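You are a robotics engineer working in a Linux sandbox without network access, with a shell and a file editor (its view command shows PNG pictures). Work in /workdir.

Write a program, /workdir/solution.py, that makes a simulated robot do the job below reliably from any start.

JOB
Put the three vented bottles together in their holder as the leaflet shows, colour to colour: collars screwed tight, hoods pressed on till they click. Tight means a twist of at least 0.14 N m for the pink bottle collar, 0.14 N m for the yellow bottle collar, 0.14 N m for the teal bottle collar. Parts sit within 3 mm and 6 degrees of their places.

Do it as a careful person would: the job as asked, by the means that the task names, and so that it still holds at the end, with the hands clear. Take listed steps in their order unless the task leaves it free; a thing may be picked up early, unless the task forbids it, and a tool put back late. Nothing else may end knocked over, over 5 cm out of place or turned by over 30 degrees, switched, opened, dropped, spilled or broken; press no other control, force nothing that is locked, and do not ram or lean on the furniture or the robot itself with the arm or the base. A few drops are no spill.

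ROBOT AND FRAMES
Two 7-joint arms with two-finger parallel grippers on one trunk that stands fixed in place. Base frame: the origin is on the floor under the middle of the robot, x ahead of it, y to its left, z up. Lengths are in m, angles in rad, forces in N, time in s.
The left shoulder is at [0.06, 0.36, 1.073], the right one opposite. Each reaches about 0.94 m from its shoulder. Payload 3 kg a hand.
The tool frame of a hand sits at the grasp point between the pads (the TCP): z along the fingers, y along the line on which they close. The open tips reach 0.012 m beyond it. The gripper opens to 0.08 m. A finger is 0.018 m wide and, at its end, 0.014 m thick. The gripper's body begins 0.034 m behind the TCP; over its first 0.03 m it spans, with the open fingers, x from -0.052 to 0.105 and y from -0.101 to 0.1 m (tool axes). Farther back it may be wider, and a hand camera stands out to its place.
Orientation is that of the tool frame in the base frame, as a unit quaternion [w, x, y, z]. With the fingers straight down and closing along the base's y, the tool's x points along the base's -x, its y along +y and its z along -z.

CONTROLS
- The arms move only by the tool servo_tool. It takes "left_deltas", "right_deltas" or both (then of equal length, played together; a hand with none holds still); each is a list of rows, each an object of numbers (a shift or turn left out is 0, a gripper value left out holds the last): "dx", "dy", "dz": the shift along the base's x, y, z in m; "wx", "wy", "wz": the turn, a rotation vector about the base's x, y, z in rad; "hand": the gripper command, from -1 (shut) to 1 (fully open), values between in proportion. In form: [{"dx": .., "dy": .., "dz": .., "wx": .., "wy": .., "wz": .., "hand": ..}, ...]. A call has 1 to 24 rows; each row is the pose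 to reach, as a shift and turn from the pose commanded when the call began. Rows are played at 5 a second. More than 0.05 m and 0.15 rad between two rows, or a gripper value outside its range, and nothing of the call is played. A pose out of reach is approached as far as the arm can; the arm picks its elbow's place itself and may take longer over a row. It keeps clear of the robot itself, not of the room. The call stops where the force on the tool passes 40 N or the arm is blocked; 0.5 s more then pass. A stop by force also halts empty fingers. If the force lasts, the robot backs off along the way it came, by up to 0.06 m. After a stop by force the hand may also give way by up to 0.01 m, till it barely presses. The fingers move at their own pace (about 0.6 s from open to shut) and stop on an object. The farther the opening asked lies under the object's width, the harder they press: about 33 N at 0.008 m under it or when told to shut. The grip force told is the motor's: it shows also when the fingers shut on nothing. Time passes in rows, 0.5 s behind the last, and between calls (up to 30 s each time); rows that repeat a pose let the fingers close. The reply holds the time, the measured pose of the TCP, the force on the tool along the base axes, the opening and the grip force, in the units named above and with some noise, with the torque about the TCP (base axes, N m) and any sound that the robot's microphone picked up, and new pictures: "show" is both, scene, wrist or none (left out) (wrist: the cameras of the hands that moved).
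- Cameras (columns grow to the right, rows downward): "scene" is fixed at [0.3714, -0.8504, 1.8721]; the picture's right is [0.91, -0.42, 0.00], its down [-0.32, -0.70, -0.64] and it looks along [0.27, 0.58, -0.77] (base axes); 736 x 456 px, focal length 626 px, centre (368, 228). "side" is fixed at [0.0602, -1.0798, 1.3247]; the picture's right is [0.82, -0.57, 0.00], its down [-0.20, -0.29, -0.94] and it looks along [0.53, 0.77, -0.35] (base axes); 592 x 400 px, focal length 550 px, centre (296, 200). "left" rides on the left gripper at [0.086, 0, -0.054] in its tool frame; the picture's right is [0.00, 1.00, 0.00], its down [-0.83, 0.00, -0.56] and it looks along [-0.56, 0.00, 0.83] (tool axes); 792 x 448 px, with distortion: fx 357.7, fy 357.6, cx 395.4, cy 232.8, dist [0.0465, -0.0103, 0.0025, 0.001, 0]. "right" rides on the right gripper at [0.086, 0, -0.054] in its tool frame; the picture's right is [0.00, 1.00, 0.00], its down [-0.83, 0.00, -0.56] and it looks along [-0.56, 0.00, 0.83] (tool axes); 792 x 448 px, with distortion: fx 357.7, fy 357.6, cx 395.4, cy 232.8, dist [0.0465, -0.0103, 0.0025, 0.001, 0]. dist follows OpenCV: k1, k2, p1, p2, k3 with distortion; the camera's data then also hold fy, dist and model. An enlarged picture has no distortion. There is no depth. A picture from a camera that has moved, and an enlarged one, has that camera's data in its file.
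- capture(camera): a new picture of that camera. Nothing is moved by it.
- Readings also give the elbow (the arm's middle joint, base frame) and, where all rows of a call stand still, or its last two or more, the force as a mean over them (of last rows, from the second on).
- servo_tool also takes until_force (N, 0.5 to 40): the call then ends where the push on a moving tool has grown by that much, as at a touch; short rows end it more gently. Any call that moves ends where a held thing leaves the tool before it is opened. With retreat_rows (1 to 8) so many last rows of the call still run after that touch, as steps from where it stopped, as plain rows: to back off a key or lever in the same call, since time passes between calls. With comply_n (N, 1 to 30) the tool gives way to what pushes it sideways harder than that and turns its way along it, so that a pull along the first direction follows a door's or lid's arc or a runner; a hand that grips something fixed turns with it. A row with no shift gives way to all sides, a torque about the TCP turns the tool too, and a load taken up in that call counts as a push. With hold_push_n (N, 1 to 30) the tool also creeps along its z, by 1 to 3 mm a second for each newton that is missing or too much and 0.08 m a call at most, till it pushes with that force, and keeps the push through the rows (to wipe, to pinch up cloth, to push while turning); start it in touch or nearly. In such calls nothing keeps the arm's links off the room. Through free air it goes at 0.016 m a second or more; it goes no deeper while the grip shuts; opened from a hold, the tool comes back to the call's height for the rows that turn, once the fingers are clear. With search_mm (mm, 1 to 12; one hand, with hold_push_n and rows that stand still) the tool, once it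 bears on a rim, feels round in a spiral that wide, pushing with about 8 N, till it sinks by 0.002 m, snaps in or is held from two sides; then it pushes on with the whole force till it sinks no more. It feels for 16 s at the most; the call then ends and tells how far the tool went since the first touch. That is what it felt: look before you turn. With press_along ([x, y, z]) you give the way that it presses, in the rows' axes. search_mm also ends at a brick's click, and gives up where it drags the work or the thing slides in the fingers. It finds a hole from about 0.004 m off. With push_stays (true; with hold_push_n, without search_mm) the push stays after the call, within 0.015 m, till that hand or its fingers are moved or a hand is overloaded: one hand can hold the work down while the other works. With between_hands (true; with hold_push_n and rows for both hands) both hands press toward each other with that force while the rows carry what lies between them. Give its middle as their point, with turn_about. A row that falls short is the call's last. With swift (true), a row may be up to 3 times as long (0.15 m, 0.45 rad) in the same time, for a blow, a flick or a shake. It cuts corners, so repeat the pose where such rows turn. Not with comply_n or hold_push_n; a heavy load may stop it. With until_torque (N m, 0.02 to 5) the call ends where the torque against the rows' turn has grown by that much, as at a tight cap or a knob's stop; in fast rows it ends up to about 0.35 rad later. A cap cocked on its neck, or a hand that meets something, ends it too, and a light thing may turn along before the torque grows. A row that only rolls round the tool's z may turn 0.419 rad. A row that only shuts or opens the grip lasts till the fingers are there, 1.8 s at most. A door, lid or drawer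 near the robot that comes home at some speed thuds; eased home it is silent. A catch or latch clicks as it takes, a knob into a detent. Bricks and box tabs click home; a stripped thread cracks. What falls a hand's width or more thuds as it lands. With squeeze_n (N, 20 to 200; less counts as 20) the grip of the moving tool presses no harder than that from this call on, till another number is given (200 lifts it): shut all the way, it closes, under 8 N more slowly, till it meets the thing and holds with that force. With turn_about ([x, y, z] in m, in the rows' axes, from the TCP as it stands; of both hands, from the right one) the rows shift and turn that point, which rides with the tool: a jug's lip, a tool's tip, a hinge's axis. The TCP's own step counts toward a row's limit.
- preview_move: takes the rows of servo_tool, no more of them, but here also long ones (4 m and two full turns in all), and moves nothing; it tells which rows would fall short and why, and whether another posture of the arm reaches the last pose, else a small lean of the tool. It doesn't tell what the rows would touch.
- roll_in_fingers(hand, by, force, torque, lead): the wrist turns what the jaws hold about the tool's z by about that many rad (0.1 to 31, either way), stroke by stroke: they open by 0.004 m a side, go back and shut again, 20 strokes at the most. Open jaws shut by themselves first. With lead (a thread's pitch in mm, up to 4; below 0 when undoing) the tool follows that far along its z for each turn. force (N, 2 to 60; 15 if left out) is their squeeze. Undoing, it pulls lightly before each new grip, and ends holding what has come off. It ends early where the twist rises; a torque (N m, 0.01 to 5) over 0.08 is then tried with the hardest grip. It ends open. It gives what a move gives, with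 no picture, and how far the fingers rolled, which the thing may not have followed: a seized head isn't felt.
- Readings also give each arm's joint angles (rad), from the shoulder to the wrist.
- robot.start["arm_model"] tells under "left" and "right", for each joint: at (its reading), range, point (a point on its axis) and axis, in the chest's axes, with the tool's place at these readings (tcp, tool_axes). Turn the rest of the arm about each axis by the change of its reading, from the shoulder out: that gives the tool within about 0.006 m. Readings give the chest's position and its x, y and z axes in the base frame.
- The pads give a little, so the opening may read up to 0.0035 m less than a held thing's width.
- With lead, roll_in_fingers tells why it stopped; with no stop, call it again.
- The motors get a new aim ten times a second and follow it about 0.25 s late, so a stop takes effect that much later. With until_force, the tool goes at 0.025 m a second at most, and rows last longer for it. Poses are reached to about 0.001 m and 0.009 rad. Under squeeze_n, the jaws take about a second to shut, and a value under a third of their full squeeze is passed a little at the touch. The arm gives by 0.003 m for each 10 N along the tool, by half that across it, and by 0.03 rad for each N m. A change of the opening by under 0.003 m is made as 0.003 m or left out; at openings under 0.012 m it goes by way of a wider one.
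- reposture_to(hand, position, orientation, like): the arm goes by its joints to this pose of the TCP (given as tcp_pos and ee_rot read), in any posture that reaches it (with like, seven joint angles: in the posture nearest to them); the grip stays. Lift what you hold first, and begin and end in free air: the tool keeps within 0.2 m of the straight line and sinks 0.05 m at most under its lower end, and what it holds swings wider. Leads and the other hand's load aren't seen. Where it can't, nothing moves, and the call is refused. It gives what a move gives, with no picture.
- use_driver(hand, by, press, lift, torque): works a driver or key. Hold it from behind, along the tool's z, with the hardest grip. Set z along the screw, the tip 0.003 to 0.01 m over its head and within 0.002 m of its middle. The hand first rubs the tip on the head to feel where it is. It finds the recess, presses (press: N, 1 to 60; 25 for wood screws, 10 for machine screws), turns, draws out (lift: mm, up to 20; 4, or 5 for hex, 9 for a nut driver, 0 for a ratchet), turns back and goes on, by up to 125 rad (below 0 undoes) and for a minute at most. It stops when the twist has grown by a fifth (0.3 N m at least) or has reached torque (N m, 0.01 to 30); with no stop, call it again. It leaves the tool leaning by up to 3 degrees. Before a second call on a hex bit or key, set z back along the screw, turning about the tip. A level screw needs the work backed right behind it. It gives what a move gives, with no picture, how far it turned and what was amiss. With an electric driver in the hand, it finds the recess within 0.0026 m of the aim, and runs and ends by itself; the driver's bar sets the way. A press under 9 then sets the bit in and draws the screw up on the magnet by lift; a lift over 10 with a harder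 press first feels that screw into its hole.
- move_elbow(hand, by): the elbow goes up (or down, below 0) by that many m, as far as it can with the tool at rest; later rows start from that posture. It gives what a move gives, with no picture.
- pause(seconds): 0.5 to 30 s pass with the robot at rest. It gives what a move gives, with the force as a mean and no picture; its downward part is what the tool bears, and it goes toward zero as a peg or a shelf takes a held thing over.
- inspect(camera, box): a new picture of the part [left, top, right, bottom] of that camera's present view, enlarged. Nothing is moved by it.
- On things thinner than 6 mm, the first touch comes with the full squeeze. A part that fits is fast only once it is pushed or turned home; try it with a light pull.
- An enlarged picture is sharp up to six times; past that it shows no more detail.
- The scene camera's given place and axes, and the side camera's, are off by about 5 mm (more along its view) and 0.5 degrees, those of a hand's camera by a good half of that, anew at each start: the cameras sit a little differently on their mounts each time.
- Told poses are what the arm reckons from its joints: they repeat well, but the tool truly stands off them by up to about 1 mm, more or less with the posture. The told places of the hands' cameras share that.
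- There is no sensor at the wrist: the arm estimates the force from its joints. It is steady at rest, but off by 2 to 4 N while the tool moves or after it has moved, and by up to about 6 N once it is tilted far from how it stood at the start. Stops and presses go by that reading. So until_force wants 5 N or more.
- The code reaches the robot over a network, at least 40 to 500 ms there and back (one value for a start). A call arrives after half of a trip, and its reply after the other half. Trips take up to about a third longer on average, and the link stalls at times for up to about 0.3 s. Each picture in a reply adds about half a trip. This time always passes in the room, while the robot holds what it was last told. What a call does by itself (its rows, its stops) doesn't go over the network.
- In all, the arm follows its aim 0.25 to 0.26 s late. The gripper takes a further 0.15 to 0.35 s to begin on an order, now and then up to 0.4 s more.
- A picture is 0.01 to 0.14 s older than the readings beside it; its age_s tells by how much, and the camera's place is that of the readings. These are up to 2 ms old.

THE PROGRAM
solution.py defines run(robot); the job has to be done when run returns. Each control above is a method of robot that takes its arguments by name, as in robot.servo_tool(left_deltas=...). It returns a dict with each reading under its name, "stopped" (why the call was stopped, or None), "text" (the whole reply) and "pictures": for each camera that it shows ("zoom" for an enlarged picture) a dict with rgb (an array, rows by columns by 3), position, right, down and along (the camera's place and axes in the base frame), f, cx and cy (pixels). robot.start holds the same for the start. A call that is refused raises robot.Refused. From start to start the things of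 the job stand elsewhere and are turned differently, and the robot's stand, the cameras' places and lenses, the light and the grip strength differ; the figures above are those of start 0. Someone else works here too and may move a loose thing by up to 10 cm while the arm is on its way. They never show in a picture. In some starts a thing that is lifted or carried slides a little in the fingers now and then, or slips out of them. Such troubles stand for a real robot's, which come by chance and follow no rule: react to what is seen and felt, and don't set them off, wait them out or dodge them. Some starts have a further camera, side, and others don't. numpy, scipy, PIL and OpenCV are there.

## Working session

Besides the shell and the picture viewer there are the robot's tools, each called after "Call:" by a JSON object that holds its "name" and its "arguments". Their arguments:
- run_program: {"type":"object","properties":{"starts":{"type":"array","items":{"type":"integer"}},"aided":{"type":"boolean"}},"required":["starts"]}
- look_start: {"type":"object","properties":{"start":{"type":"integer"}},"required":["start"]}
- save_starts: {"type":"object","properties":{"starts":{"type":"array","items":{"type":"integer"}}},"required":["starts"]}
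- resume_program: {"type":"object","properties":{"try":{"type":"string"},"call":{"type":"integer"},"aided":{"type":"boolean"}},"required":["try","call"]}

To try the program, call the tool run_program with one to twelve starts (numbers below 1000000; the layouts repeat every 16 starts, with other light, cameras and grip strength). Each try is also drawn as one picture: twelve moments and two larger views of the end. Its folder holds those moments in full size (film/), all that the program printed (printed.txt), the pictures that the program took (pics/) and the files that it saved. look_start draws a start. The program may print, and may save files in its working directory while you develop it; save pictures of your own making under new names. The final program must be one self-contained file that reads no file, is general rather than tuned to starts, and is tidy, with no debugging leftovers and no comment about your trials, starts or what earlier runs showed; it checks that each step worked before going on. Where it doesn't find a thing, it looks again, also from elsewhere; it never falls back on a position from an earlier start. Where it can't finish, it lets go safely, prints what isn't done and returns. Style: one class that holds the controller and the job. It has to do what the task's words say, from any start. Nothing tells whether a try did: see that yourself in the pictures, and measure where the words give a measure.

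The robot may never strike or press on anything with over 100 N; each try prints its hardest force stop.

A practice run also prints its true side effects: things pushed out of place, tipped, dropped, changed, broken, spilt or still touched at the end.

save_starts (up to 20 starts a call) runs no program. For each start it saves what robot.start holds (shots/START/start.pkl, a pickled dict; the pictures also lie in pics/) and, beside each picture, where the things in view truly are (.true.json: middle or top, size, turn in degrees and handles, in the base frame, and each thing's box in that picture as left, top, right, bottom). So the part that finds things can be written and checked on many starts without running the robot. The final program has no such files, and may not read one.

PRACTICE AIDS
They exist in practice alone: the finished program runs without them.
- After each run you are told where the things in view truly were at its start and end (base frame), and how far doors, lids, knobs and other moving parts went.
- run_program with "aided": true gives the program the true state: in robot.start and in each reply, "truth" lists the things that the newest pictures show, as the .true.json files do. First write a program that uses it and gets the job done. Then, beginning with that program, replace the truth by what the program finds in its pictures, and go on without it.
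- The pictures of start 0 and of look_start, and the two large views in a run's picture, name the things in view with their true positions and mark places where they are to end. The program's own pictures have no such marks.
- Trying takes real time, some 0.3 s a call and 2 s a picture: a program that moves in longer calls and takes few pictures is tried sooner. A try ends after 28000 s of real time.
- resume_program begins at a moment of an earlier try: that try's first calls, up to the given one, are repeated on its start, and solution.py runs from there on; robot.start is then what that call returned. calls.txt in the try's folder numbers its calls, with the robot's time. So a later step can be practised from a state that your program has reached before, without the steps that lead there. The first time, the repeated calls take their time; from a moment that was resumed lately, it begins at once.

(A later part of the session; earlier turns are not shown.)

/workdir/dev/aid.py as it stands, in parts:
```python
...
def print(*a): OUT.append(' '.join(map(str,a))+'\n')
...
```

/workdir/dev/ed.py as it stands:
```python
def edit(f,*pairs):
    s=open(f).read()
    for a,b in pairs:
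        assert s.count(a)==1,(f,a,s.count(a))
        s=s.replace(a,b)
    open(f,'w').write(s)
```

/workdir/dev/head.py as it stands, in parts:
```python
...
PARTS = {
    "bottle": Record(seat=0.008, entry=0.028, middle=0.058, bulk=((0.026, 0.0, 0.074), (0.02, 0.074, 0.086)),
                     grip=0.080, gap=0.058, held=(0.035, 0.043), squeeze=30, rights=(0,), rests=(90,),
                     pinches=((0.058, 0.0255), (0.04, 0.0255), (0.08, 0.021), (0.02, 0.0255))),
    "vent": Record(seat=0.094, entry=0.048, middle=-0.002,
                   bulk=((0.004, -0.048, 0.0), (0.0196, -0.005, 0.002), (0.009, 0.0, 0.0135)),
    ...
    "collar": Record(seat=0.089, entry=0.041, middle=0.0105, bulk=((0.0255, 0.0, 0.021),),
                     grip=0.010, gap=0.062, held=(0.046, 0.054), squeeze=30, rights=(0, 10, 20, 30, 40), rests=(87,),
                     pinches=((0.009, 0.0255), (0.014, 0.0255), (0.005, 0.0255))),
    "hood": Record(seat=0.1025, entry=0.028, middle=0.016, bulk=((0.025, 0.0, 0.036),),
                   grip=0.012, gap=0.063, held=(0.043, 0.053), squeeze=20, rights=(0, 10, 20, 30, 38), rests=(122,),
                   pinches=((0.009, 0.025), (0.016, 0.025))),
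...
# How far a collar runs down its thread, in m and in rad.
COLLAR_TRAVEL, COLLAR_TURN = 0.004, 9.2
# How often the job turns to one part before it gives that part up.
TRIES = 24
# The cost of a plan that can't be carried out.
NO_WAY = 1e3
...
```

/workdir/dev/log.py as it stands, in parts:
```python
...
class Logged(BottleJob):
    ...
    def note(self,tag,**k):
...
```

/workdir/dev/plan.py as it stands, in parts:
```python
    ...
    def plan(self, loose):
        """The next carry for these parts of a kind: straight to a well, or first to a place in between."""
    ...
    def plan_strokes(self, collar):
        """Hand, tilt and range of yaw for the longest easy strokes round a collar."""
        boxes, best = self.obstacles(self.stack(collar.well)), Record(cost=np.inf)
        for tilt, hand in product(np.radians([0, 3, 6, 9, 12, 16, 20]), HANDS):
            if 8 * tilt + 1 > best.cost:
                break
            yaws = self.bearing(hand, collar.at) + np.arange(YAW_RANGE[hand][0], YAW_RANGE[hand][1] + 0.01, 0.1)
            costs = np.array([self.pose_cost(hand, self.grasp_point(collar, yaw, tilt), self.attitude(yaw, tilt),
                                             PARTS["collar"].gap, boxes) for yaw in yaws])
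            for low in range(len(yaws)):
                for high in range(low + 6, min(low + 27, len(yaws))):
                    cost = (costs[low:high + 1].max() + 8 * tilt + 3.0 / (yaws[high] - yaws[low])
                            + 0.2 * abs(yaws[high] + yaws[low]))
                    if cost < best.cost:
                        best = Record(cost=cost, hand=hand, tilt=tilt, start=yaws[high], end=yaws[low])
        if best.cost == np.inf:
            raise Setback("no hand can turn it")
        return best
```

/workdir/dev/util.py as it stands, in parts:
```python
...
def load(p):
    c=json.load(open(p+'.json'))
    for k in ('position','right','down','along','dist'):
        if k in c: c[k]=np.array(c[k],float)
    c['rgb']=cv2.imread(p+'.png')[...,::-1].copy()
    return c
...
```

```bash
cd /workdir/dev; cat skills.py
```

```text
    # ------------------------------------------------------------------ skills

    def holds(self, hand, part):
        low, high = PARTS[part.kind].held
        return low < self.opening(hand) < high and self.readings[hand + "_grasp_force"] > 3

    def view_from(self, hand, point, yaw, tilt, back, gap=None):
        """Stand back from a TCP position along the fingers and take a picture."""
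        self.travel(hand, point - back * self.attitude(yaw, tilt)[:, 2], yaw, tilt, gap)
        return self.look(hand)

    def reach_in(self, hand, point, yaw, tilt):
        """Bring the open jaws round a part, feeling the last of the way."""
        self.arrive(hand, (point - 0.04 * self.attitude(yaw, tilt)[:, 2], yaw, tilt))
        self.arrive(hand, (point, yaw, tilt), step=0.005, until_force=7)

    def let_go(self, hand, gap):
        """Open the jaws and draw the fingers back."""
        self.jaws(hand, min(max(gap, self.opening(hand) + 0.012), 0.08))
        self.load = None
        self.shift(hand, -0.07 * self.aim[hand][1][:, 2], step=0.02)

    def lift(self, load):
        self.load = load
        stopped = self.shift(load.hand, 0.012 * UP, step=0.006)
        if stopped:
            raise Setback(stopped)

    def note_grip(self, plan, held):
        """Keep a held part's pose in the axes of the tool."""
        point, axes = self.pose(plan.hand)
        plan.offset, plan.turn = axes.T @ (held.at - point), axes.T @ held.axes

    def pick(self, plan):
        """Close in on a part by the pictures, grip it, see how it sits in the fingers and lift it."""
        hand, part, yaw, tilt = plan.hand, plan.part, plan.pick.yaw, plan.pick.tilt
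        shape, planned = PARTS[part.kind], part.at.copy()
        for back in (0.085, 0.04):
            view = self.view_from(hand, self.grasp_point(part, yaw, tilt), yaw, tilt, back, shape.gap)
            if not self.spot(view, part) or np.linalg.norm(part.at - planned) > 0.008:
                raise Setback("it is not where it was")
        self.reach_in(hand, self.grasp_point(part, yaw, tilt), yaw, tilt)
        self.jaws(hand, 0.0, squeeze_n=shape.squeeze)
        if not self.holds(hand, part):
            raise Setback("the jaws missed it")
        view = self.look(hand)
        jaw = view.tool[1][:, 1]
        held = self.thing(part.kind, part.colour, part.at - jaw * (jaw @ (part.at - view.tool[0])), part.axes)
        held.bare = part.bare
        if part.kind == "teat":
            held.axes = (np.eye(3) + min(self.opening(hand) / 0.0098 - 1, 0) * np.outer(jaw, jaw)) @ held.axes
        found = self.fit([view], held, self.freedom(0.001, lean=0.003, squash=0.05), 10)
        self.note_grip(plan, found if found.support > 0.4 else held)
        self.note("pick", found=found, held=held, plan=plan)
        self.lift(plan)

    def spot_held(self, view, plan):
        """See whether the part is still in the fingers, and how far it has sunk or swung between the pads."""
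        point, axes = view.tool
        held = self.thing(plan.part.kind, plan.part.colour, point + axes @ plan.offset, axes @ plan.turn)
        held.bare = True
        slides, pads = np.zeros((5, 7)), point + 0.006 * axes[:, 2]
        slides[:2, :3] = 0.0005 * axes[:, 1], 0.002 * UP
        slides[2, 6] = 0.05 if held.kind == "teat" else 0.004
        slides[3, :6] = 0.04 * np.r_[np.cross(axes[:, 1], held.at - pads), axes[:, 1]]
        slides[4, :6] = 0.005 * np.r_[np.cross(axes[:, 0], held.at - pads), axes[:, 0]]
        far = self.fit([view], held, slides * np.c_[[1, 4, 1, 5, 4]], 40)
        sunk = self.fit([view], held, slides[:3], 10)
        swung = max((self.fit([view], start, slides, 10) for start in (held, far)), key=lambda fit: fit.support)
        found = swung if swung.support > sunk.support + 0.1 else sunk
        self.note("held", found=found, held=held, plan=plan)
        if found.support < 0.35:
            raise Setback("it is not to be seen in the fingers")
        self.note_grip(plan, found)

    def spot_seat(self, view, kind, well):
        """Where a part is to end: in its well, or on the axis of what is there already."""
        expected = self.seat(kind, well)
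        if not self.track_holder(view) and not self.track_holder(self.view_of(view.hand, self.dot(well), 0.27)):
            self.find_holder()
        goal, stack = self.seat(kind, well), self.stack(well)
        if np.linalg.norm(goal - expected) > 0.01:
            raise Setback("the holder is not where it was")
        if stack:
            base = next(part for part in stack if part.kind == ("collar" if kind == "hood" else "bottle"))
            found = self.fit([view], base, self.freedom(0.001), 6)
            if found.support > 0.4 and np.linalg.norm((found.at - goal)[:2]) < 0.003:
                base.at = found.at
            goal[:2] = base.at[:2]
        return goal

    def put(self, plan):
        """Carry the held part over its goal, aim by the picture and lower it; if it catches, aim anew."""
        hand, part, yaw, tilt = plan.hand, plan.part, plan.put.yaw, plan.put.tilt
        for _ in range(2):
            point = plan.goal - self.attitude(yaw, tilt) @ plan.offset
            rise = max(TABLE + TRAVEL - point[2], 0.08)
            back = rise / np.cos(tilt / 2)
            view = self.view_from(hand, point + max(rise - 0.01 - back * np.cos(tilt), 0) * UP, yaw, tilt, back)
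            if not self.holds(hand, part):
                raise Setback("it left the fingers")
            self.spot_held(view, plan)
            if plan.well:
                plan.goal = self.spot_seat(view, part.kind, plan.well)
            upright = np.arctan2(-plan.turn[0, 2], -plan.turn[2, 2])
            if abs(upright - tilt) > 0.025:
                tilt = np.clip(upright, -1.1, 1.1)
            if self.lower(plan, yaw, tilt):
                return
            self.shift(hand, (PARTS[part.kind].entry + 0.01) * UP, step=0.015)
        raise Setback("it does not go down")

    def lower(self, plan, yaw, tilt):
        """Set the held part down by feel; says whether it got as far as it should."""
        hand, kind = plan.hand, plan.part.kind
        point = plan.goal - self.attitude(yaw, tilt) @ plan.offset
        entry = point + (PARTS[kind].entry + 0.008) * UP
        self.arrive(hand, (np.r_[point[:2], max(self.aim[hand][0][2], entry[2])], yaw, tilt), (entry, yaw, tilt))
        self.clicked = False
        self.move(hand, (point - 0.004 * UP, yaw, tilt), step=0.005, until_force=6)
        short = self.pose(hand)[0][2] - point[2]
        self.note("lower", short=short, plan=plan)
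        if plan.well and kind not in ("bottle", "teat") and 0.003 < short < 0.012:
            for radius in (0.0015, 0.0025):
                if short > 0.0012:
                    self.wiggle(hand, radius)
                    short = self.pose(hand)[0][2] - point[2]
                    self.note("wiggle", short=short, plan=plan)
        if not self.holds(hand, plan.part):
            raise Setback("it left the fingers")
        return short < {"teat": 0.013, "bottle": 0.025}.get(kind, 0.003) if plan.well else short < 0.004

    def wiggle(self, hand, radius):
        """Circle under a light push, to ease a part off the rim that it has caught on."""
        point, axes = self.aim[hand]
        ring = [(point + step, axes) for step in self.lathe([(radius, 0.0)], np.arange(13) * np.pi / 4)]
        self.servo(hand, ring + 2 * [(point, axes)], hold_push_n=5, press_along=[0, 0, -1])

    def press(self, hand):
        """Push the held hood down till it clicks: with a rising steady force, then with firmer strokes."""
        for push in (9, 16, 23, 30, 30):
            if not self.clicked:
                self.servo(hand, [self.aim[hand]] * 5, 0.0, hold_push_n=push, press_along=[0, 0, -1], squeeze_n=200)
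                self.note("press", push=push, clicked=self.clicked)
        for step in (0.0015, 0.003):
            if not self.clicked:
                self.shift(hand, 0.002 * UP)
                self.shift(hand, -0.022 * UP, step=step, until_force=34)
                self.note("press", step=step, clicked=self.clicked)
        return self.clicked

    def is_seated(self, view, part, well):
        """Whether a view shows the part straight and down on its seat; if so it joins that stack."""
        model = self.thing(part.kind, part.colour, self.spot_seat(view, part.kind, well))
        model.well = well
        found = self.fit([view], model, self.freedom(0.002, 0.001, 0.15 if part.kind in LAID_ON else 0.03), 12)
        self.note("seated", found=found, goal=model.at)
        if (found.support < (0.33 if part.kind == "bottle" else 0.5) or self.lean(found) > 0.08
                or np.linalg.norm((found.at - model.at)[:2]) > 0.0025 or abs(found.at[2] - model.at[2]) > 0.0025):
            return False
        part.at, part.axes, part.well = np.r_[found.at[:2], model.at[2]], np.eye(3), well
        part.bare = part.astray = False
        part.fast, part.turned = part.kind not in ("collar", "hood"), 0.0
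        return True

    def carry(self, plan):
        """Take a part to its goal and see that it stays there."""
        hand, part = plan.hand, plan.part
        self.check_way(hand, plan.pick, plan.put)
        part.astray = True
        self.pick(plan)
        self.put(plan)
        part.at, part.axes, part.bare = plan.goal, np.eye(3), False
        part.clicked = bool(plan.well) and part.kind == "hood" and self.press(hand)
        self.let_go(hand, PARTS[part.kind].gap)
        view = self.look(hand)
        if not (self.is_seated(view, part, plan.well) if plan.well else self.spot(view, part)):
            raise Setback("it did not stay as it was put")
        part.astray = False

    def pinch(self, grasp):
        """Take a part as it lies, closing the jaws no farther than it needs."""
        hand, part, yaw, tilt, point = grasp.hand, grasp.part, grasp.yaw, grasp.tilt, grasp.point
        part.astray, planned = True, part.at + grasp.height * part.axes[:, 2]
        view = self.view_from(hand, point, yaw, tilt, 0.075, grasp.gap)
        if not self.ways_out(part):
            there = self.spot(view, part)
            point = point + part.at + grasp.height * part.axes[:, 2] - planned
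            if not there or np.linalg.norm(point - grasp.point) > 0.008:
                raise Setback("it is not where it was")
        self.reach_in(hand, point, yaw, tilt)
        for gap in np.arange(grasp.gap - 0.008, max(grasp.gap - 0.04, 0.002), -0.003):
            self.jaws(hand, gap, squeeze_n=20)
            if self.readings[hand + "_grasp_force"] > 8:
                self.note("pinch")
                self.note_grip(grasp, part)
                return
        raise Setback("the jaws missed it")

    def draw_out(self, part):
        """Slide a part out from under the rack's plate."""
        grasp = self.plan_draw(part)
        self.note("draw", grasp=grasp)
        hand, yaw, tilt = grasp.hand, grasp.yaw, grasp.tilt
        self.check_way(hand, grasp)
        self.pinch(grasp)
        start = self.aim[hand][0]
        self.move(hand, (start + grasp.way * (0.1, 0.1, 1), yaw, tilt), (start + grasp.way, yaw, tilt),
                  step=0.005, until_force=10)
        part.at = part.at + (self.pose(hand)[0] - start) * (1, 1, 0)
        self.note("pinch")
        if self.pose(hand)[0][2] > start[2] + 0.004:
            self.shift(hand, -grasp.way[2] * UP, step=0.005, until_force=6)
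        self.let_go(hand, grasp.gap)

    def set_right(self, part):
        """Bring a part, or one in its way, to the free spot, turned as near upright as one grip allows."""
        grasp = self.plan_righting(part)
        hand, end = grasp.hand, grasp.release
        self.note("right", grasp=grasp)
        self.check_way(hand, grasp, end)
        self.pinch(grasp)
        self.lift(grasp)
        self.travel(hand, end.point + 0.06 * UP, end.yaw, end.tilt)
        self.arrive(hand, (end.point + 0.015 * UP, end.yaw, end.tilt), step=0.02)
        self.move(hand, (end.point - 0.001 * UP, end.yaw, end.tilt), step=0.005, until_force=7)
        self.note("pinch")
        grasp.part.at = end.spot
        self.let_go(hand, grasp.gap)

    def press_again(self, hood):
        """Take hold of a hood that sits on its collar without having clicked, and press it home."""
        if not hood.clicked:
            boxes = self.obstacles(self.stack(hood.well))
            stances = [(self.stance(hand, hood, tilt, boxes), hand) for hand in HANDS for tilt in TILTS[:5]]
            stance, hand = min(stances, key=lambda option: option[0].cost)
            if stance.cost == np.inf:
                raise Setback("no hand reaches it")
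            yaw, tilt, gap = stance.yaw, stance.tilt, PARTS["hood"].gap
            self.take_turn(hand)
            view = self.view_from(hand, self.grasp_point(hood, yaw, tilt), yaw, tilt, 0.08, gap)
            hood.at = self.spot_seat(view, "hood", hood.well)
            self.reach_in(hand, self.grasp_point(hood, yaw, tilt), yaw, tilt)
            self.jaws(hand, 0.0, squeeze_n=200)
            self.clicked = False
            hood.clicked = self.holds(hand, hood) and self.press(hand)
            self.let_go(hand, gap)
        hood.fast = hood.clicked

    def stroke(self, hand, around, end, firm):
        """Turn the held collar toward a yaw under a push; gives the turn made and whether the twist stopped it."""
        for force in (5, 11, 17) if firm else (4, 8):
            push = dict(hold_push_n=force, press_along=[0, 0, -1])
            self.servo(hand, [self.aim[hand]] * 2, **push)
        start = self.angles(hand)[0]
        yaws = np.linspace(start, end, int((start - end) / (0.09 if firm else 0.14)) + 2)[1:25]
        drift = self.aim[hand][0] - around(start)[0]
        poses = [(point + drift, self.attitude(yaw, tilt)) for point, yaw, tilt in map(around, yaws)]
        stopped = self.servo(hand, poses, until_torque=0.24 if firm else 0.5, **push)["stopped"]
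        return start - self.angles(hand)[0], "torque" in (stopped or "")

    def screw(self, collar):
        """Run a collar down its thread and tighten it, pushing the bottle down so that it doesn't spin."""
        plan = self.plan_strokes(collar)
        hand, tilt, gap = plan.hand, plan.tilt, PARTS["collar"].gap
        self.note("strokes", plan=plan)
        self.take_turn(hand)
        middle = np.clip(0.0, plan.end, plan.start)
        view = self.view_from(hand, self.grasp_point(collar, middle, tilt), middle, tilt, 0.07, gap)
        target = self.thing("collar", collar.colour, self.spot_seat(view, "collar", collar.well) - 0.001 * UP)

        def around(yaw):
            return self.grasp_point(target, yaw, tilt), yaw, tilt

        self.arrive(hand, (around(plan.start)[0] - 0.07 * self.attitude(plan.start, tilt)[:, 2], plan.start, tilt))
        self.reach_in(hand, *around(plan.start))
        self.jaws(hand, 0.0, squeeze_n=200)
        stops, limit, tight = 0, collar.turned + 17, False
        for _ in range(40):
            if tight or collar.turned > limit:
                break
            if self.angles(hand)[0] - plan.end < 0.45 or not self.holds(hand, collar):
                self.jaws(hand, gap)
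                self.arrive(hand, *[around(yaw) for yaw in np.linspace(self.angles(hand)[0], plan.start, 8)[1:]])
                self.jaws(hand, 0.0, squeeze_n=200)
            if not self.holds(hand, collar):
                raise Setback("the jaws missed it")
            turn, stopped = self.stroke(hand, around, plan.end, firm=collar.turned > 6.5)
            collar.turned += turn
            stops = (stops + 1 if turn < 0.4 else 1) if stopped else 0
            tight = stops >= (2 if collar.turned > COLLAR_TURN else 6)
            self.note("stroke", turned=collar.turned, stops=stops)
        self.let_go(hand, gap)
        view = self.view_from(hand, self.grasp_point(target, middle, tilt), middle, tilt, 0.07)
        goal = self.spot_seat(view, "collar", collar.well) - COLLAR_TRAVEL * UP
        found = self.fit([view], self.thing("collar", collar.colour, goal), self.freedom(0.0005, 0.003, 0.02), 12)
        self.note("screwed", found=found, goal=goal)
        collar.at = np.r_[found.at[:2], goal[2]]
        collar.fast = tight and found.support > 0.45 and found.at[2] - goal[2] < 0.0025

    # ----------------------------------------------------------------- the job

    def set_down(self, load):
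        """Lower what a hand still holds onto the free spot, or a vent into its rack."""
        hand, part = load.hand, load.part
        tilt = np.clip(np.arctan2(-load.turn[0, 2], -load.turn[2, 2]), -0.7, 0.45)
        axes = self.attitude(0.0, tilt)
        held = self.thing(part.kind, part.colour, axes @ load.offset, axes @ load.turn)
        if part.kind == "vent" and self.lean(held) < 0.15 and self.holds(hand, part):
            point = self.free_spot("vent") - held.at
        else:
            point = self.free_spot() - np.r_[held.at[:2], self.body(held)[:, 2].min()]
        with suppress(Setback):
            self.take_turn(hand)
            self.travel(hand, point + (PARTS[part.kind].entry + 0.012) * UP, 0.0, tilt)
        self.shift(hand, (point[2] - 0.012 - self.aim[hand][0][2]) * UP, step=0.005, until_force=6)

    def free_hand(self):
        """After a setback: set down what the working hand still holds, and draw it back."""
        hand, load = self.load.hand if self.load else self.busy, self.load
        if load:
            self.fell = True
            with suppress(Setback):
                self.jaws(hand, None)
                if self.opening(hand) > 0.003 and self.readings[hand + "_grasp_force"] > 3:
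                    self.set_down(load)
            load.part.at = self.aim[hand][0].copy()
        if load or self.aim[hand][0][2] < TABLE + TRAVEL - 0.02:
            with suppress(Setback):
                self.let_go(hand, 0.0)
        self.load = None

    def find_again(self, part):
        """Find a part whose place is in doubt: on a stack near by, or anywhere else."""
        for well, yaw in product(self.open_wells(part.kind), (0.0, 0.5)):
            seat = self.seat(part.kind, well)
            if part.colour in (None, well) and np.linalg.norm((part.at - seat)[:2]) < 0.045:
                if self.is_seated(self.view_of(self.nearer(seat), seat, 0.17, yaw * np.sign(seat[1]), 0.1), part, well):
                    return
        if not self.relocate(part):
            part.tries += TRIES // 3

    def waiting(self):
        """The parts to turn to next: those that are astray, else those of the first step that isn't through."""
        parts = [part for part in self.parts if not part.fast and part.tries < TRIES]
        groups = [[part for part in parts if part.astray]]
        for kind in STEPS:
            wells = self.open_wells(kind)
            groups.append([part for part in parts if part.kind == kind
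                           and (part.well or any(part.colour in (None, well) for well in wells))])
        return next(filter(None, groups), [])

    def advance(self, parts):
        """Do the next thing for one of the waiting parts."""
        part = min(parts, key=lambda part: (not part.well, part.tries))
        plan = None if part.astray or part.well else self.plan(parts)
        part = plan.part if plan else part
        part.tries += 1
        if part.astray:
            self.find_again(part)
        elif part.well:
            fasten = self.screw if part.kind == "collar" else self.press_again
            fasten(part)
        elif plan.cost < NO_WAY:
            self.note("plan", plan=plan)
            self.carry(plan)
        elif self.ways_out(part):
            self.note("plan", plan=plan)
            self.draw_out(part)
        else:
            self.note("plan", plan=plan)
            self.set_right(part)

    def run(self):
        try:
            self.survey()
            self.note("survey")
            while parts := self.waiting():
                try:
                    self.advance(parts)
                except Setback as trouble:
                    self.note("SETBACK", why=str(trouble)[:90])
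                    self.free_hand()
        except Setback as trouble:
            print("Stopped:", trouble)
        for hand in HANDS:
            with suppress(Setback):
                self.park(hand)
        for well in COLOURS:
            missing = STEPS[sum(part.fast for part in self.stack(well)):]
            print(f"{well} bottle:", "not done: " + ", ".join(missing) if missing else "done")
```

```bash
cd /workdir/dev; cat t_held2.py; cat ed.py; cat final.py; cat rep.sh; cat build.sh
```

```text
from off import *
import glob
g=build(); R=g['Record']; UP=g['UP']; PARTS=g['PARTS']
NAMES={'bottle':'vented','vent':'vent tube','teat':'teat','collar':'collar','hood':'hood'}
LIFT={'bottle':0.043,'vent':-0.017,'teat':0.017,'collar':0.0108,'hood':0.018}
def terr(p,truth):
    c=[(np.array(t['centre'])-LIFT[p.kind]*p.axes[:,2],t) for t in truth if NAMES[p.kind] in t['name'] and (p.colour is None or p.colour in t['name'])]
    if not c: return None,None
    a,t=min(c,key=lambda x:np.linalg.norm(x[0]-p.at)); return p.at-a,t['tilt']
res=[]
for f in sorted(glob.glob('held?.pkl')):
  for c in pickle.load(open(f,'rb')):
    l=c['pick']; j=job(g,l); v=view(j,l); hand=l['hand']
    part=min((p for p in j.parts if not p.well),key=lambda p:np.linalg.norm(p.at+PARTS[p.kind].grip*p.axes[:,2]-v.tool[0]))
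    jaw=v.tool[1][:,1]
    held=j.thing(part.kind,part.colour,part.at-jaw*(jaw@(part.at-v.tool[0])),part.axes); held.bare=part.bare
    if part.kind=='teat': held.axes=(np.eye(3)+min(l['opening']/0.0098-1,0)*np.outer(jaw,jaw))@held.axes
    found=j.fit([v],held,j.freedom(0.001,lean=0.003,squash=0.05),10)
    plan=R(hand=hand,part=part); j.note_grip(plan,found if found.support>0.4 else held)
    e0,_=terr(found,l['truth'])
    if e0 is None: continue
    e0=v.tool[1].T@e0
    for n,l in enumerate(c['held']):
        j=job(g,l); v=view(j,l); got={}
        j.note=lambda tag,**k:got.update(k)
        before=plan.offset.copy()
        try: j.spot_held(v,plan)
        except g['Setback']: pass
        fo=got['found']; e,tt=terr(fo,l['truth'])
        if e is None: continue
        en,_=terr(got['held'],l['truth'])
        res.append(dict(a=got['sunk'].support,b=got['swung'].support,bl=np.degrees(j.lean(got['swung'])),seen=got['sunk'].seen,run=c['run'],t=l['clock'],kind=part.kind,n=n,e=e*1000,en=en*1000,e0=e0*1000,tt=tt,lean=np.degrees(j.lean(fo)),s=fo.support,d=(plan.offset-before)*1000))
pickle.dump(res,open('/tmp/heldres.pkl','wb'))
for k in NAMES:
    r=[x for x in res if x['kind']==k and x['n']==0]
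    h=np.array([np.hypot(*x['e'][:2]) for x in r]); z=np.array([abs(x['e'][2]) for x in r]); a=np.array([abs(x['tt']-x['lean']) for x in r]); hn=np.array([np.hypot(*x['en'][:2]) for x in r])
    print(k,len(r),'level rms %.2f max %.1f (prior %.2f %.1f)| z rms %.2f max %.1f | lean rms %.1f max %.1f | min s %.2f'%(np.sqrt(np.mean(h**2)),h.max(),np.sqrt(np.mean(hn**2)),hn.max(),np.sqrt(np.mean(z**2)),z.max(),np.sqrt(np.mean(a**2)),a.max(),min(x['s'] for x in r)))
if len(sys.argv)>1:
  for x in res:
    if np.hypot(*x['e'][:2])>2.6 or abs(x['e'][2])>3 or abs(x['tt']-x['lean'])>3.5 or x['s']<0.45: print(x['run'],round(x['t']),x['kind'],x['n'],'e',x['e'].round(1),'prior',x['en'].round(1),'d',x['d'].round(1),'tt',x['tt'],round(x['lean']),'s%.2f'%x['s'])
def edit(f,*pairs):
    s=open(f).read()
    for a,b in pairs:
        assert s.count(a)==1,(f,a,s.count(a))
        s=s.replace(a,b)
    open(f,'w').write(s)
"""final.py: core.py without the note() calls + plain run() -> /workdir/solution.py"""
import ast, subprocess
subprocess.run(['./build.sh'], cwd='/workdir/dev', check=True)
src = open('/workdir/dev/core.py').read()
lines = src.split('\n')
drop = set()
for node in ast.walk(ast.parse(src)):
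    if isinstance(node, ast.Expr) and isinstance(node.value, ast.Call) and getattr(node.value.func, 'attr', '') == 'note':
        drop |= set(range(node.lineno - 1, node.end_lineno))
out = '\n'.join(l for i, l in enumerate(lines) if i not in drop).rstrip('\n')
out += '\n\n\ndef run(robot):\n    BottleJob(robot).run()\n'
assert 'self.note(' not in out
compile(out, 'solution.py', 'exec')
open('/workdir/solution.py', 'w').write(out)
print(len(out.split('\n')), 'lines; long:', [i + 1 for i, l in enumerate(out.split('\n')) if len(l) > 120])
python3 /workdir/dev/rep.py "$@"
#!/bin/bash
# build.sh [extra.py]  -> dev build with logging
cd /workdir/dev
python3 - "$@" <<'PY'
import sys
s=open('head.py').read().replace('\n\nclass Setback','\n'+open('vconst.py').read()+'\nclass Setback')
for p in ('motion','vision','survey','plan','skills'): s+=open(p+'.py').read()
open('core.py','w').write(s)
s+=open('log.py').read()
for p in sys.argv[1:]: s+=open(p).read()
open('../solution.py','w').write(s)
PY
python3 -m pyflakes ../solution.py 2>/dev/null || python3 -m py_compile ../solution.py
```

```bash
cd /workdir/dev; cat log.py; cat x_inject.py; cat t_plan.py; cat off.py; cat rep.py
```

```text
import pickle,traceback,time as _time
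OUT=[]
_print=print
def say(*a): OUT.append(' '.join(map(str,a))+'\n')
def short(s): return '' if not s else ('TORQUE' if 'torque grew' in s else 'TOUCH' if 'as was asked' in s else s[:100])
NAMES={'bottle':'vented','vent':'vent tube','teat':'teat','collar':'collar','hood':'hood'}
LIFT={'bottle':0.043,'vent':-0.017,'teat':0.017,'collar':0.0108,'hood':0.018}
mm=lambda a:'('+' '.join('%.1f'%x for x in np.ravel(a)*1000)+')'
class Logged(BottleJob):
    log=None; truth=None; lasthand='left'; lastreply=None
    def true(self,p):
        c=[(np.array(t['centre'])-LIFT[p.kind]*p.axes[:,2],t) for t in self.truth or [] if NAMES[p.kind] in t['name'] and (p.colour is None or p.colour in t['name'])]
        if not c: return ''
        a,t=min(c,key=lambda x:np.linalg.norm(x[0]-p.at)); return f"err{mm(p.at-a)} tt{t['tilt']}"
    def note(self,tag,**k):
        h=self.lasthand; r=self.readings; out=[]; f=k.get('found'); p=k.get('plan')
        if tag=='survey':
            out=[f"holder {self.holder.round(4)} n={len(self.parts)} mounts {[mm(m) for m in self.mounts.values()]} trays",*[f"{t.at[:2].round(3)} {np.arctan2(t.axes[1,0],t.axes[0,0]):.3f} s{t.support:.2f}" for t in self.trays],'rack',mm([(q.at-self.rack.at)@self.rack.axes[:,1] for q in self.parts if q.kind=='vent'])]
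            self.truth=self.robot.start.get('truth'); out+=['\n  ',' '.join(q.kind[0]+self.true(q)[3:-4] for q in self.parts)] if self.truth else []
        elif tag=='plan':
            out=[p.part.colour,p.part.kind,p.part.at.round(3),'lean%.2f'%self.lean(p.part),'c%.1f'%p.cost]+([p.hand,'->',p.well,'pick %.2f %.2f put %.2f %.2f'%(p.pick.yaw,p.pick.tilt,p.put.yaw,p.put.tilt)] if p.cost<1e3 else [])
        elif 'grasp' in k:
            q=k['grasp']; out=[q.part.colour,q.part.kind,q.hand,'c%.1f yaw%.2f tilt%.2f h%.3f d%.3f'%(q.cost,q.yaw,q.tilt,q.height,q.depth)]+([mm(q.way)] if tag=='draw' else ['-> %d yaw%.2f tilt%.2f z%.3f'%(q.release.degrees,q.release.yaw,q.release.tilt,q.release.point[2])])
        elif tag=='strokes': out=[p.hand,'%.2f %.2f..%.2f'%(p.tilt,p.start,p.end)]
        else:
            if f is not None:
                ref=k['held'].at if 'held' in k else k['goal']; d=f.at-ref
                if 'held' in k: d=self.pose(p.hand)[1].T@d
                out+=[f"d{mm(d)} lean{self.lean(f):.3f} det{np.linalg.det(f.axes):.2f} s{f.support:.2f}/{f.seen:.2f}",self.true(f)]
            out+=[f"{n}={np.round(v,4) if isinstance(v,(float,np.ndarray)) else v}" for n,v in k.items() if n not in('found','held','plan','goal','way')]
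            if tag in('lower','wiggle','stroke','press','pick','pinch'): out.append(f"F{r[h+'_wrist_force']} z{r[h+'_tcp_pos'][2]} o{r[h+'_opening']} g{r[h+'_grasp_force']} {short(self.lastreply['stopped'])}")
        say(f"[{r['clock']:.0f}]",tag,*out)
    def servo(self,hand,poses,gap=None,**o):
        self.lasthand=hand
        r=self.lastreply=super().servo(hand,poses,gap,**o)
        ex=[l for l in r['text'].split('\n') if l and not l.startswith(('left','right','chest','clock','stop','truth'))]
        if ex or (r['stopped'] and 'asked' not in r['stopped']): say(f"[{r['clock']:.0f}] !!",hand,r[hand+'_tcp_pos'],r[hand+'_opening'],[e[:150] for e in ex],short(r['stopped']))
        return r
    def read_view(self,hand,picture):
        if self.log is None: self.log=[]
        p=dict(picture); p['rgb']=cv2.imencode('.jpg',p['rgb'][...,::-1],[cv2.IMWRITE_JPEG_QUALITY,96,cv2.IMWRITE_JPEG_SAMPLING_FACTOR,cv2.IMWRITE_JPEG_SAMPLING_FACTOR_444])[1]
        self.truth=self.readings.get('truth')
        state=pickle.dumps({k:getattr(self,k) for k in('mounts','gains','holder','slots','trays','rack','parts','layout')})
        self.log.append(dict(hand=hand,pic=p,pose=self.pose(hand),opening=self.opening(hand),truth=self.truth,clock=self.readings['clock'],state=state,stack=[f.name for f in traceback.extract_stack()[-7:-2]]))
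        return super().read_view(hand,picture)
    def dump(self):
        pickle.dump(dict(log=self.log or []),open('log.pkl','wb')); open('out.txt','w').write(''.join(OUT))
class Spy:
    """logs previews that fall short and refusals"""
    def __init__(self,robot): self._r=robot
    def __getattr__(self,n):
        f=getattr(self._r,n)
        if n not in('preview_move','reposture_to','servo_tool'): return f
        def call(**k):
            try: r=f(**k)
            except self._r.Refused as e: say('[0] REFUSED',n,str(e)[:150]); raise
            if n=='preview_move' and 'every row' not in r['text']: say('[0] preview',r['text'][:170])
            return r
        return call
def run(robot):
    robot=Spy(robot)
    job=JOB(robot)
    try: job.run()
    except Exception: say(traceback.format_exc()); print('CRASH')
    finally: say('cpu',_time.process_time()); job.dump()
JOB=Logged

class Inject(Logged):
    """practice only: lets go of some carried parts on the way"""
    KINDS=STEPS; rng=None
    def put(self,plan):
        if self.rng is None:
            self.rng=np.random.default_rng(int(abs(self.holder[0])*1e6)%9973+SEED); self.todo={k:int(self.rng.integers(3)) for k in self.KINDS}
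        k=plan.part.kind
        if k in self.todo:
            self.todo[k]-=1
            if self.todo[k]==-1:
                hand=plan.hand; start=self.aim[hand][0]; y,t=self.angles(hand); s=self.rng.uniform(-0.6,1.0)
                goal=plan.goal-self.attitude(plan.put.yaw,plan.put.tilt)@plan.offset; H=TABLE+TRAVEL
                if s<0: self.move(hand,(np.r_[start[:2],H+s/0.6*(H-start[2])],y,t))
                else: self.move(hand,(np.r_[start[:2],H],y,t),(np.r_[start[:2]+s*(goal-start)[:2],H],y+s*(plan.put.yaw-y),t+s*(plan.put.tilt-t)))
                self.jaws(hand,min(self.opening(hand)+0.012,0.08)); self.jaws(hand,0.0)
                say('[%.0f] DROP'%self.readings['clock'],plan.part.colour,k,'s%.2f'%s,self.aim[hand][0].round(3))
                raise Setback('injected')
        return super().put(plan)
SEED=0
JOB=Inject
from drops import *
g=build(); T=g['TABLE']; UP=g['UP']; rng=np.random.default_rng(1)
for run in ('020_start27','020_start26'):
    l=[l for l in getlog(run) if 'pick' in l['stack']][0]; j=job(g,l); print(run,j.holder.round(2))
    for p in j.parts: p.astray=False
    for p in j.parts: p.astray=p.kind=='vent'
    teat=[p for p in j.parts if p.kind=='teat'][0]; keep=teat.at.copy()
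    for depth in (0.0,0.01,0.018,0.024,0.028,0.032):
        teat.at=j.rack.at+j.rack.axes@(0.04,0.028-depth,0.004); t0=time.time()
        try: q=j.plan_draw(teat); print(' draw',depth,'c%.1f yaw%.2f tilt%.0f h%.3f d%.3f'%(q.cost,q.yaw,np.degrees(q.tilt),q.height,q.depth),(q.way*1e3).round(),'%.1fs'%(time.time()-t0))
        except g['Setback']: print(' draw',depth,'none','%.1fs'%(time.time()-t0))
    teat.at=keep
    for kind,lean in (('bottle',90),('vent',137),('vent',180),('teat',118),('collar',180),('collar',87),('hood',180),('hood',140),('hood',122)):
        p=[p for p in j.parts if p.kind==kind][1]; keep=p.at.copy(),p.axes; out=[]; t0=time.time()
        for h in (0,1.6,3.1,4.7)[:1 if lean==180 else 4]:
            L=np.radians(lean); ax=np.array([np.cos(h)*np.sin(L),np.sin(h)*np.sin(L),np.cos(L)]); p.axes=j.frame(ax)
            p.at=keep[0]+(np.array([0,0.07,0]) if kind=='vent' else 0); p.at=p.at-0.04*ax*(kind=='bottle'); p.at[2]+=j.ground(p.at)-j.body(p)[:,2].min()
            try: q=j.plan_righting(p); out.append(('' if q.part is p else 'N!')+'c%.0f t%.0f>%d,t%.0f'%(q.cost,np.degrees(q.tilt),q.release.degrees,np.degrees(q.release.tilt)))
            except g['Setback']: out.append('none')
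        p.at,p.axes=keep; print(' ',kind,lean,' | '.join(out),'%.1fs'%(time.time()-t0))
"""offline harness"""
import sys,pickle,time,subprocess; sys.path.insert(0,'/workdir/dev')
from util import *
def build():
    s=open('/workdir/dev/head.py').read().replace('\n\nclass Setback','\n'+open('/workdir/dev/vconst.py').read()+'\nclass Setback')
    for p in ('motion','vision','survey','plan','skills'): s+=open(f'/workdir/dev/{p}.py').read()
    open('/tmp/built.py','w').write(s)
    g={}; exec(compile(s,'/tmp/built.py','exec'),g); return g
def job(g,l=None):
    j=object.__new__(g['BottleJob']); j.gains={h:np.ones(3,np.float32) for h in ('left','right')}; j.mounts={h:np.zeros(6) for h in ('left','right')}
    j.parts=[]; j.bad_poses=[]; j.rack=None; j.trays=[]; j.note=lambda *a,**k:None
    j.shoulder={'left':np.array([0.06,0.36,1.073]),'right':np.array([0.06,-0.36,1.073])}
    if l: j.__dict__.update(pickle.loads(l['state']))
    return j
def view(j,l):
    j.pose=lambda h:l['pose']; j.opening=lambda h:l['opening']
    p=dict(l['pic']); p['rgb']=img(l)[...,::-1]; return j.read_view(l['hand'],p)
def draw(j,v,things,crop=None,z=3):
    im=np.clip(v.rgb[...,::-1]*(0.7+0.3*v.clear[...,None]),0,255).astype(np.uint8); im=cv2.resize(im,None,fx=z,fy=z,interpolation=cv2.INTER_CUBIC)
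    allp=[]
    for t in things:
        for sp,pl,n,tint in j.outline(v,t):
            f,c=j.edges(v,pl,n,tint,3); allp.append(pl)
            for p,d in zip(pl,f): cv2.circle(im,(p*z).astype(int).tolist(),1,(0,255,0) if abs(d)<1.3 else (0,0,255),-1)
    if crop:
        a=np.concatenate(allp); c=((a.min(0)+a.max(0))/2*z).astype(int); h=crop*z//2
        im=cv2.copyMakeBorder(im,h,h,h,h,0); c=np.clip(c,0,[792*z,448*z]); im=im[c[1]:c[1]+2*h,c[0]:c[0]+2*h]
    return im
def listing(L):
    for i,l in enumerate(L): print(i,round(l['clock']),l['hand'],l['stack'][-3:])
import sys,glob,re,os
for d in sorted(glob.glob(f'/workdir/runs/{sys.argv[1]}_*')):
    T=open(d+'/out.txt').read().split('\n'); P=open(d+'/printed.txt').read().replace(' bottle','').replace('\n',';')
    print('==',os.path.basename(d),P[:160],T[-2][:8]); out=[]; bad=0; seen={}
    for t in T:
        if ' guess ' in t:
            m=re.search(r's([\d.]+)/.*like=([\d.-]+)',t)
            if float(m[1])<=0.6 or float(m[2])<=0.6: bad+=1; continue
            t=re.sub(r' d\(.*?\)| det1.00','',t)
        elif not re.search(r'SETBACK|Traceback|Error|\] draw |\] right|DROP|doubt|!!',t) or re.search(r"heard: (snap|thud|thud, thud)'\] *$|why=injected",t): continue
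        key=re.sub(r'[-\d.]+|\s','',t); seen[key]=seen.get(key,0)+1
        if seen[key]<=(3 if 'guess' not in t else 7): out.append(t[:135])
    print('\n'.join(out[:int(sys.argv[2]) if len(sys.argv)>2 else 24]))
    f=lambda pat:' '.join(re.findall(pat,'\n'.join(T)))
    print('   badguess',bad,'turned',f(r'turned=([\d.]{3,4})[^\n]*\n(?:[^\n]*again[^\n]*\n)*\S+ screwed'),'press',f(r'press \w+=(\S+) clicked=True'),'lowers',sum(' lower ' in t for t in T),'minheld',sorted(f(r'held .* s(\d\.\d+)').split())[:2])
```

```bash
cd /workdir/dev; python3 - <<'EOF'
from ed import edit
edit('skills.py',
('''        found = swung if swung.support > sunk.support + 0.1 else sunk
        self.note("held", found=found, held=held, plan=plan)
        if found.support < 0.35:
''','''        found = swung if swung.support > sunk.support + (0.22 if swung.seen > 0.5 else 0.45) else sunk
        self.note("hyp", sunk=sunk, swung=swung)
        self.note("held", found=found, held=held, plan=plan)
        if max(sunk.support, swung.support) < 0.35:
'''),
('hand, tilt, gap = plan.hand, plan.tilt, PARTS["collar"].gap','hand, tilt, gap = plan.hand, plan.tilt, TURNING_GAP'))
edit('plan.py',('PARTS["collar"].gap, boxes) for yaw in yaws])','TURNING_GAP, boxes) for yaw in yaws])'))
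edit('head.py',('grip=0.010, gap=0.062','grip=0.010, gap=0.059'),('grip=0.012, gap=0.063','grip=0.012, gap=0.060'),
('''COLLAR_TRAVEL, COLLAR_TURN = 0.004, 9.2
''','''COLLAR_TRAVEL, COLLAR_TURN = 0.004, 9.2
# The jaw opening with which the hand swings back round a collar.
TURNING_GAP = 0.062
'''))
EOF
time python3 t_held2.py 1 | cut -c1-150 | head -50
```

```text
bottle 68 level rms 1.36 max 3.1 (prior 1.45 3.2)| z rms 0.55 max 1.3 | lean rms 0.4 max 1.4 | min s 0.80
vent 67 level rms 1.73 max 4.4 (prior 1.79 4.3)| z rms 0.78 max 1.7 | lean rms 0.4 max 0.8 | min s 0.60
teat 75 level rms 1.32 max 3.0 (prior 1.38 2.9)| z rms 0.99 max 2.7 | lean rms 0.5 max 2.8 | min s 0.47
collar 75 level rms 1.53 max 3.3 (prior 1.56 3.3)| z rms 0.68 max 2.0 | lean rms 1.5 max 8.2 | min s 0.51
hood 65 level rms 1.29 max 2.9 (prior 1.37 2.7)| z rms 0.74 max 1.9 | lean rms 1.5 max 11.5 | min s 0.38
020_start20 131 bottle 0 e [ 2.7  1.2 -0.7] prior [2.8 1.7 0.5] d [-0.  -0.5  1.2] tt 0 0 s0.91
020_start20 152 bottle 0 e [ 3.   0.6 -0.3] prior [3.  1.  0.7] d [ 0.2 -0.4  1. ] tt 0 0 s0.87
020_start20 172 vent 0 e [2.8 1.1 0. ] prior [ 2.8  0.8 -0.8] d [ 0.   0.3 -0.9] tt 0 0 s0.90
020_start20 228 vent 0 e [4.2 1.  0.1] prior [ 4.2  0.5 -0.7] d [-0.2  0.5 -0.8] tt 0 1 s0.61
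020_start20 252 teat 0 e [ 2.2  2.  -0.2] prior [ 2.2  0.8 -0.7] d [-0.1  1.1 -0.5] tt 0 0 s0.49
020_start20 995 hood 0 e [ 2.4  1.5 -0.7] prior [ 2.4  1.1 -0.7] d [ 0.   0.4 -0. ] tt 0 0 s0.98
020_start20 1024 hood 0 e [ 2.4  1.6 -0.5] prior [2.4 1.3 0.5] d [0.1 0.3 1. ] tt 0 0 s0.88
020_start22 269 collar 0 e [-2.7  1.   0.8] prior [-2.7  1.  -1.1] d [-0.  -0.  -1.9] tt 0 0 s0.51
020_start22 639 hood 0 e [ 1.2 -0.9 -1.5] prior [ 1.2 -0.8  4.7] d [-1.1 -0.1  6.1] tt 12 0 s0.38
020_start22 645 hood 1 e [-0.3 -0.7 -1.7] prior [-0.3 -1.7 -2. ] d [ 0.1  0.9 -0.3] tt 12 0 s0.41
020_start25 636 collar 0 e [-2.9 -1.  -0.8] prior [-2.9 -0.5  0.4] d [ 0.5 -0.5  1.1] tt 0 0 s0.76
020_start27 620 collar 0 e [-2.6  2.   0.6] prior [-2.6  2.1  0.4] d [-0.1 -0.1 -0.2] tt 0 0 s0.77
022_start3 310 teat 0 e [ 2.9  0.5 -2. ] prior [ 2.9 -0.2  0.3] d [0.  0.7 2.3] tt 0 0 s0.90
023_start1 759 collar 0 e [-1.5  0.4  0.2] prior [-1.6 -1.  -1.7] d [ 2.6 -1.5 -0.8] tt 0 8 s0.76
023_start1 767 collar 1 e [-0.7  0.   1.8] prior [-0.9  0.8  2.9] d [-0.5  0.8  1.1] tt 8 3 s0.65
031_start33 167 vent 0 e [ 2.9  0.9 -0.1] prior [ 2.9  0.9 -0.6] d [-0.1 -0.  -0.5] tt 0 1 s0.86
031_start34 582 collar 0 e [-0.8  0.6  1.3] prior [-1.3  0.4  0.3] d [2.4 0.2 0.1] tt 1 9 s0.81
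031_start35 206 vent 0 e [ 2.7  0.8 -1. ] prior [ 2.7  0.4 -1.1] d [-0.   0.4 -0.1] tt 1 1 s0.79
031_start36 155 vent 0 e [ 2.8  0.4 -0.8] prior [ 2.7 -0.1 -0.6] d [0.  0.5 0.2] tt 0 0 s0.84
031_start36 214 vent 0 e [ 3.4  0.1 -0. ] prior [ 3.4  0.4 -0.3] d [-0.1 -0.4 -0.2] tt 0 0 s0.68
031_start36 630 collar 0 e [-3.   0.3  0.1] prior [-3.   1.1 -0.1] d [-0.1 -0.7 -0.2] tt 0 0 s0.57
real	1m23.218s
user	1m23.150s
sys	0m0.428s
```

```bash
cd /workdir/dev; python3 - <<'EOF'
import pickle,numpy as np
res=pickle.load(open('/tmp/heldres.pkl','rb'))
for x in res:
    if x['b']-x['a']>0.18 or x['tt']>2: print(x['run'],round(x['t']),x['kind'],x['n'],'sunk %.2f swung %.2f seen %.2f swungLean %.0f true %s'%(x['a'],x['b'],x['seen'],x['bl'],x['tt']))
EOF
```

```text
020_start20 349 collar 0 sunk 0.53 swung 0.81 seen 0.77 swungLean 1 true 0
020_start20 839 collar 0 sunk 0.46 swung 0.80 seen 0.80 swungLean 1 true 2
020_start22 639 hood 0 sunk 0.38 swung 0.49 seen 0.56 swungLean 0 true 12
020_start22 645 hood 1 sunk 0.41 swung 0.51 seen 0.59 swungLean 7 true 12
020_start22 651 hood 2 sunk 0.26 swung 0.52 seen 0.56 swungLean 6 true 9
020_start22 658 hood 3 sunk 0.44 swung 0.71 seen 0.57 swungLean 5 true 6
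020_start26 275 teat 0 sunk 0.17 swung 0.99 seen 0.62 swungLean 7 true 9
022_start22 414 collar 1 sunk 0.71 swung 0.52 seen 0.44 swungLean 8 true 3
022_start22 421 collar 2 sunk 0.58 swung 0.90 seen 0.39 swungLean 8 true 8
022_start22 427 collar 3 sunk 0.90 swung 0.89 seen 0.57 swungLean 9 true 9
022_start23 480 collar 1 sunk 0.39 swung 0.79 seen 0.76 swungLean 2 true 3
022_start25 305 collar 1 sunk 0.60 swung 0.97 seen 0.75 swungLean 3 true 3
022_start25 526 collar 0 sunk 0.57 swung 0.79 seen 0.77 swungLean 1 true 0
022_start25 534 collar 1 sunk 0.33 swung 0.66 seen 0.77 swungLean 4 true 4
022_start26 87 bottle 0 sunk 0.12 swung 0.90 seen 1.00 swungLean 1 true 0
022_start26 401 collar 0 sunk 0.34 swung 0.59 seen 0.73 swungLean 2 true 0
022_start26 408 collar 1 sunk 0.25 swung 0.61 seen 0.73 swungLean 2 true 5
022_start26 416 collar 2 sunk 0.57 swung 0.57 seen 0.68 swungLean 2 true 5
022_start3 538 collar 0 sunk 0.31 swung 0.70 seen 0.78 swungLean 1 true 1
022_start3 768 collar 0 sunk 0.42 swung 0.84 seen 0.76 swungLean 3 true 1
023_start1 759 collar 0 sunk 0.37 swung 0.76 seen 0.44 swungLean 8 true 0
023_start1 767 collar 1 sunk 0.65 swung 0.74 seen 0.55 swungLean 0 true 8
023_start3 934 collar 0 sunk 0.67 swung 0.88 seen 0.51 swungLean 1 true 1
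023_start3 1110 collar 0 sunk 0.53 swung 0.86 seen 0.52 swungLean 2 true 0
023_start3 1155 collar 1 sunk 0.64 swung 0.86 seen 0.76 swungLean 3 true 0
031_start30 485 collar 0 sunk 0.32 swung 0.67 seen 0.63 swungLean 4 true 1
031_start31 329 teat 0 sunk 0.99 swung 1.00 seen 0.52 swungLean 0 true 3
031_start31 457 collar 0 sunk 0.50 swung 0.84 seen 0.62 swungLean 3 true 0
031_start32 528 collar 0 sunk 0.71 swung 0.89 seen 0.75 swungLean 1 true 0
031_start34 582 collar 0 sunk 0.35 swung 0.81 seen 0.42 swungLean 9 true 1
031_start36 350 collar 0 sunk 0.45 swung 0.68 seen 0.76 swungLean 0 true 0
031_start36 630 collar 0 sunk 0.57 swung 0.78 seen 0.76 swungLean 1 true 0
031_start37 548 collar 0 sunk 0.46 swung 0.72 seen 0.77 swungLean 2 true 0
```

```bash
cd /workdir/dev; python3 - <<'EOF'
from ed import edit
edit('skills.py',
('(0.22 if swung.seen > 0.5 else 0.45)','(0.22 if sunk.seen > 0.5 else 0.5)'),
('        self.note("hyp", sunk=sunk, swung=swung)\n',''))
EOF
python3 final.py; python3 - <<'EOF'
for i,l in enumerate(open('/workdir/solution.py').read().split('\n')):
    if len(l)>120: print(i+1,len(l),l)
EOF
```

```text
1593 lines; long: [566, 911, 1125, 1174]
566 123                     rings = [thing.at + self.lathe([(radius + step, height)]) @ thing.axes.T for step in (-0.0015, 0.0015)]
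911 127                 if not self.spot(view, found, 16) or found.at[2] > TABLE + 0.07 and np.linalg.norm(found.at - part.at) > 0.004:
1125 122                 gap = margin + 2 * radius * np.sqrt(1 - skew ** 2) + 2 * skew * max(abs(height - end) for end in overhang)
1174 122                         limit, best = cost, Record(cost=cost, point=point, yaw=yaw, tilt=tilt, spot=spot, degrees=degrees)
```

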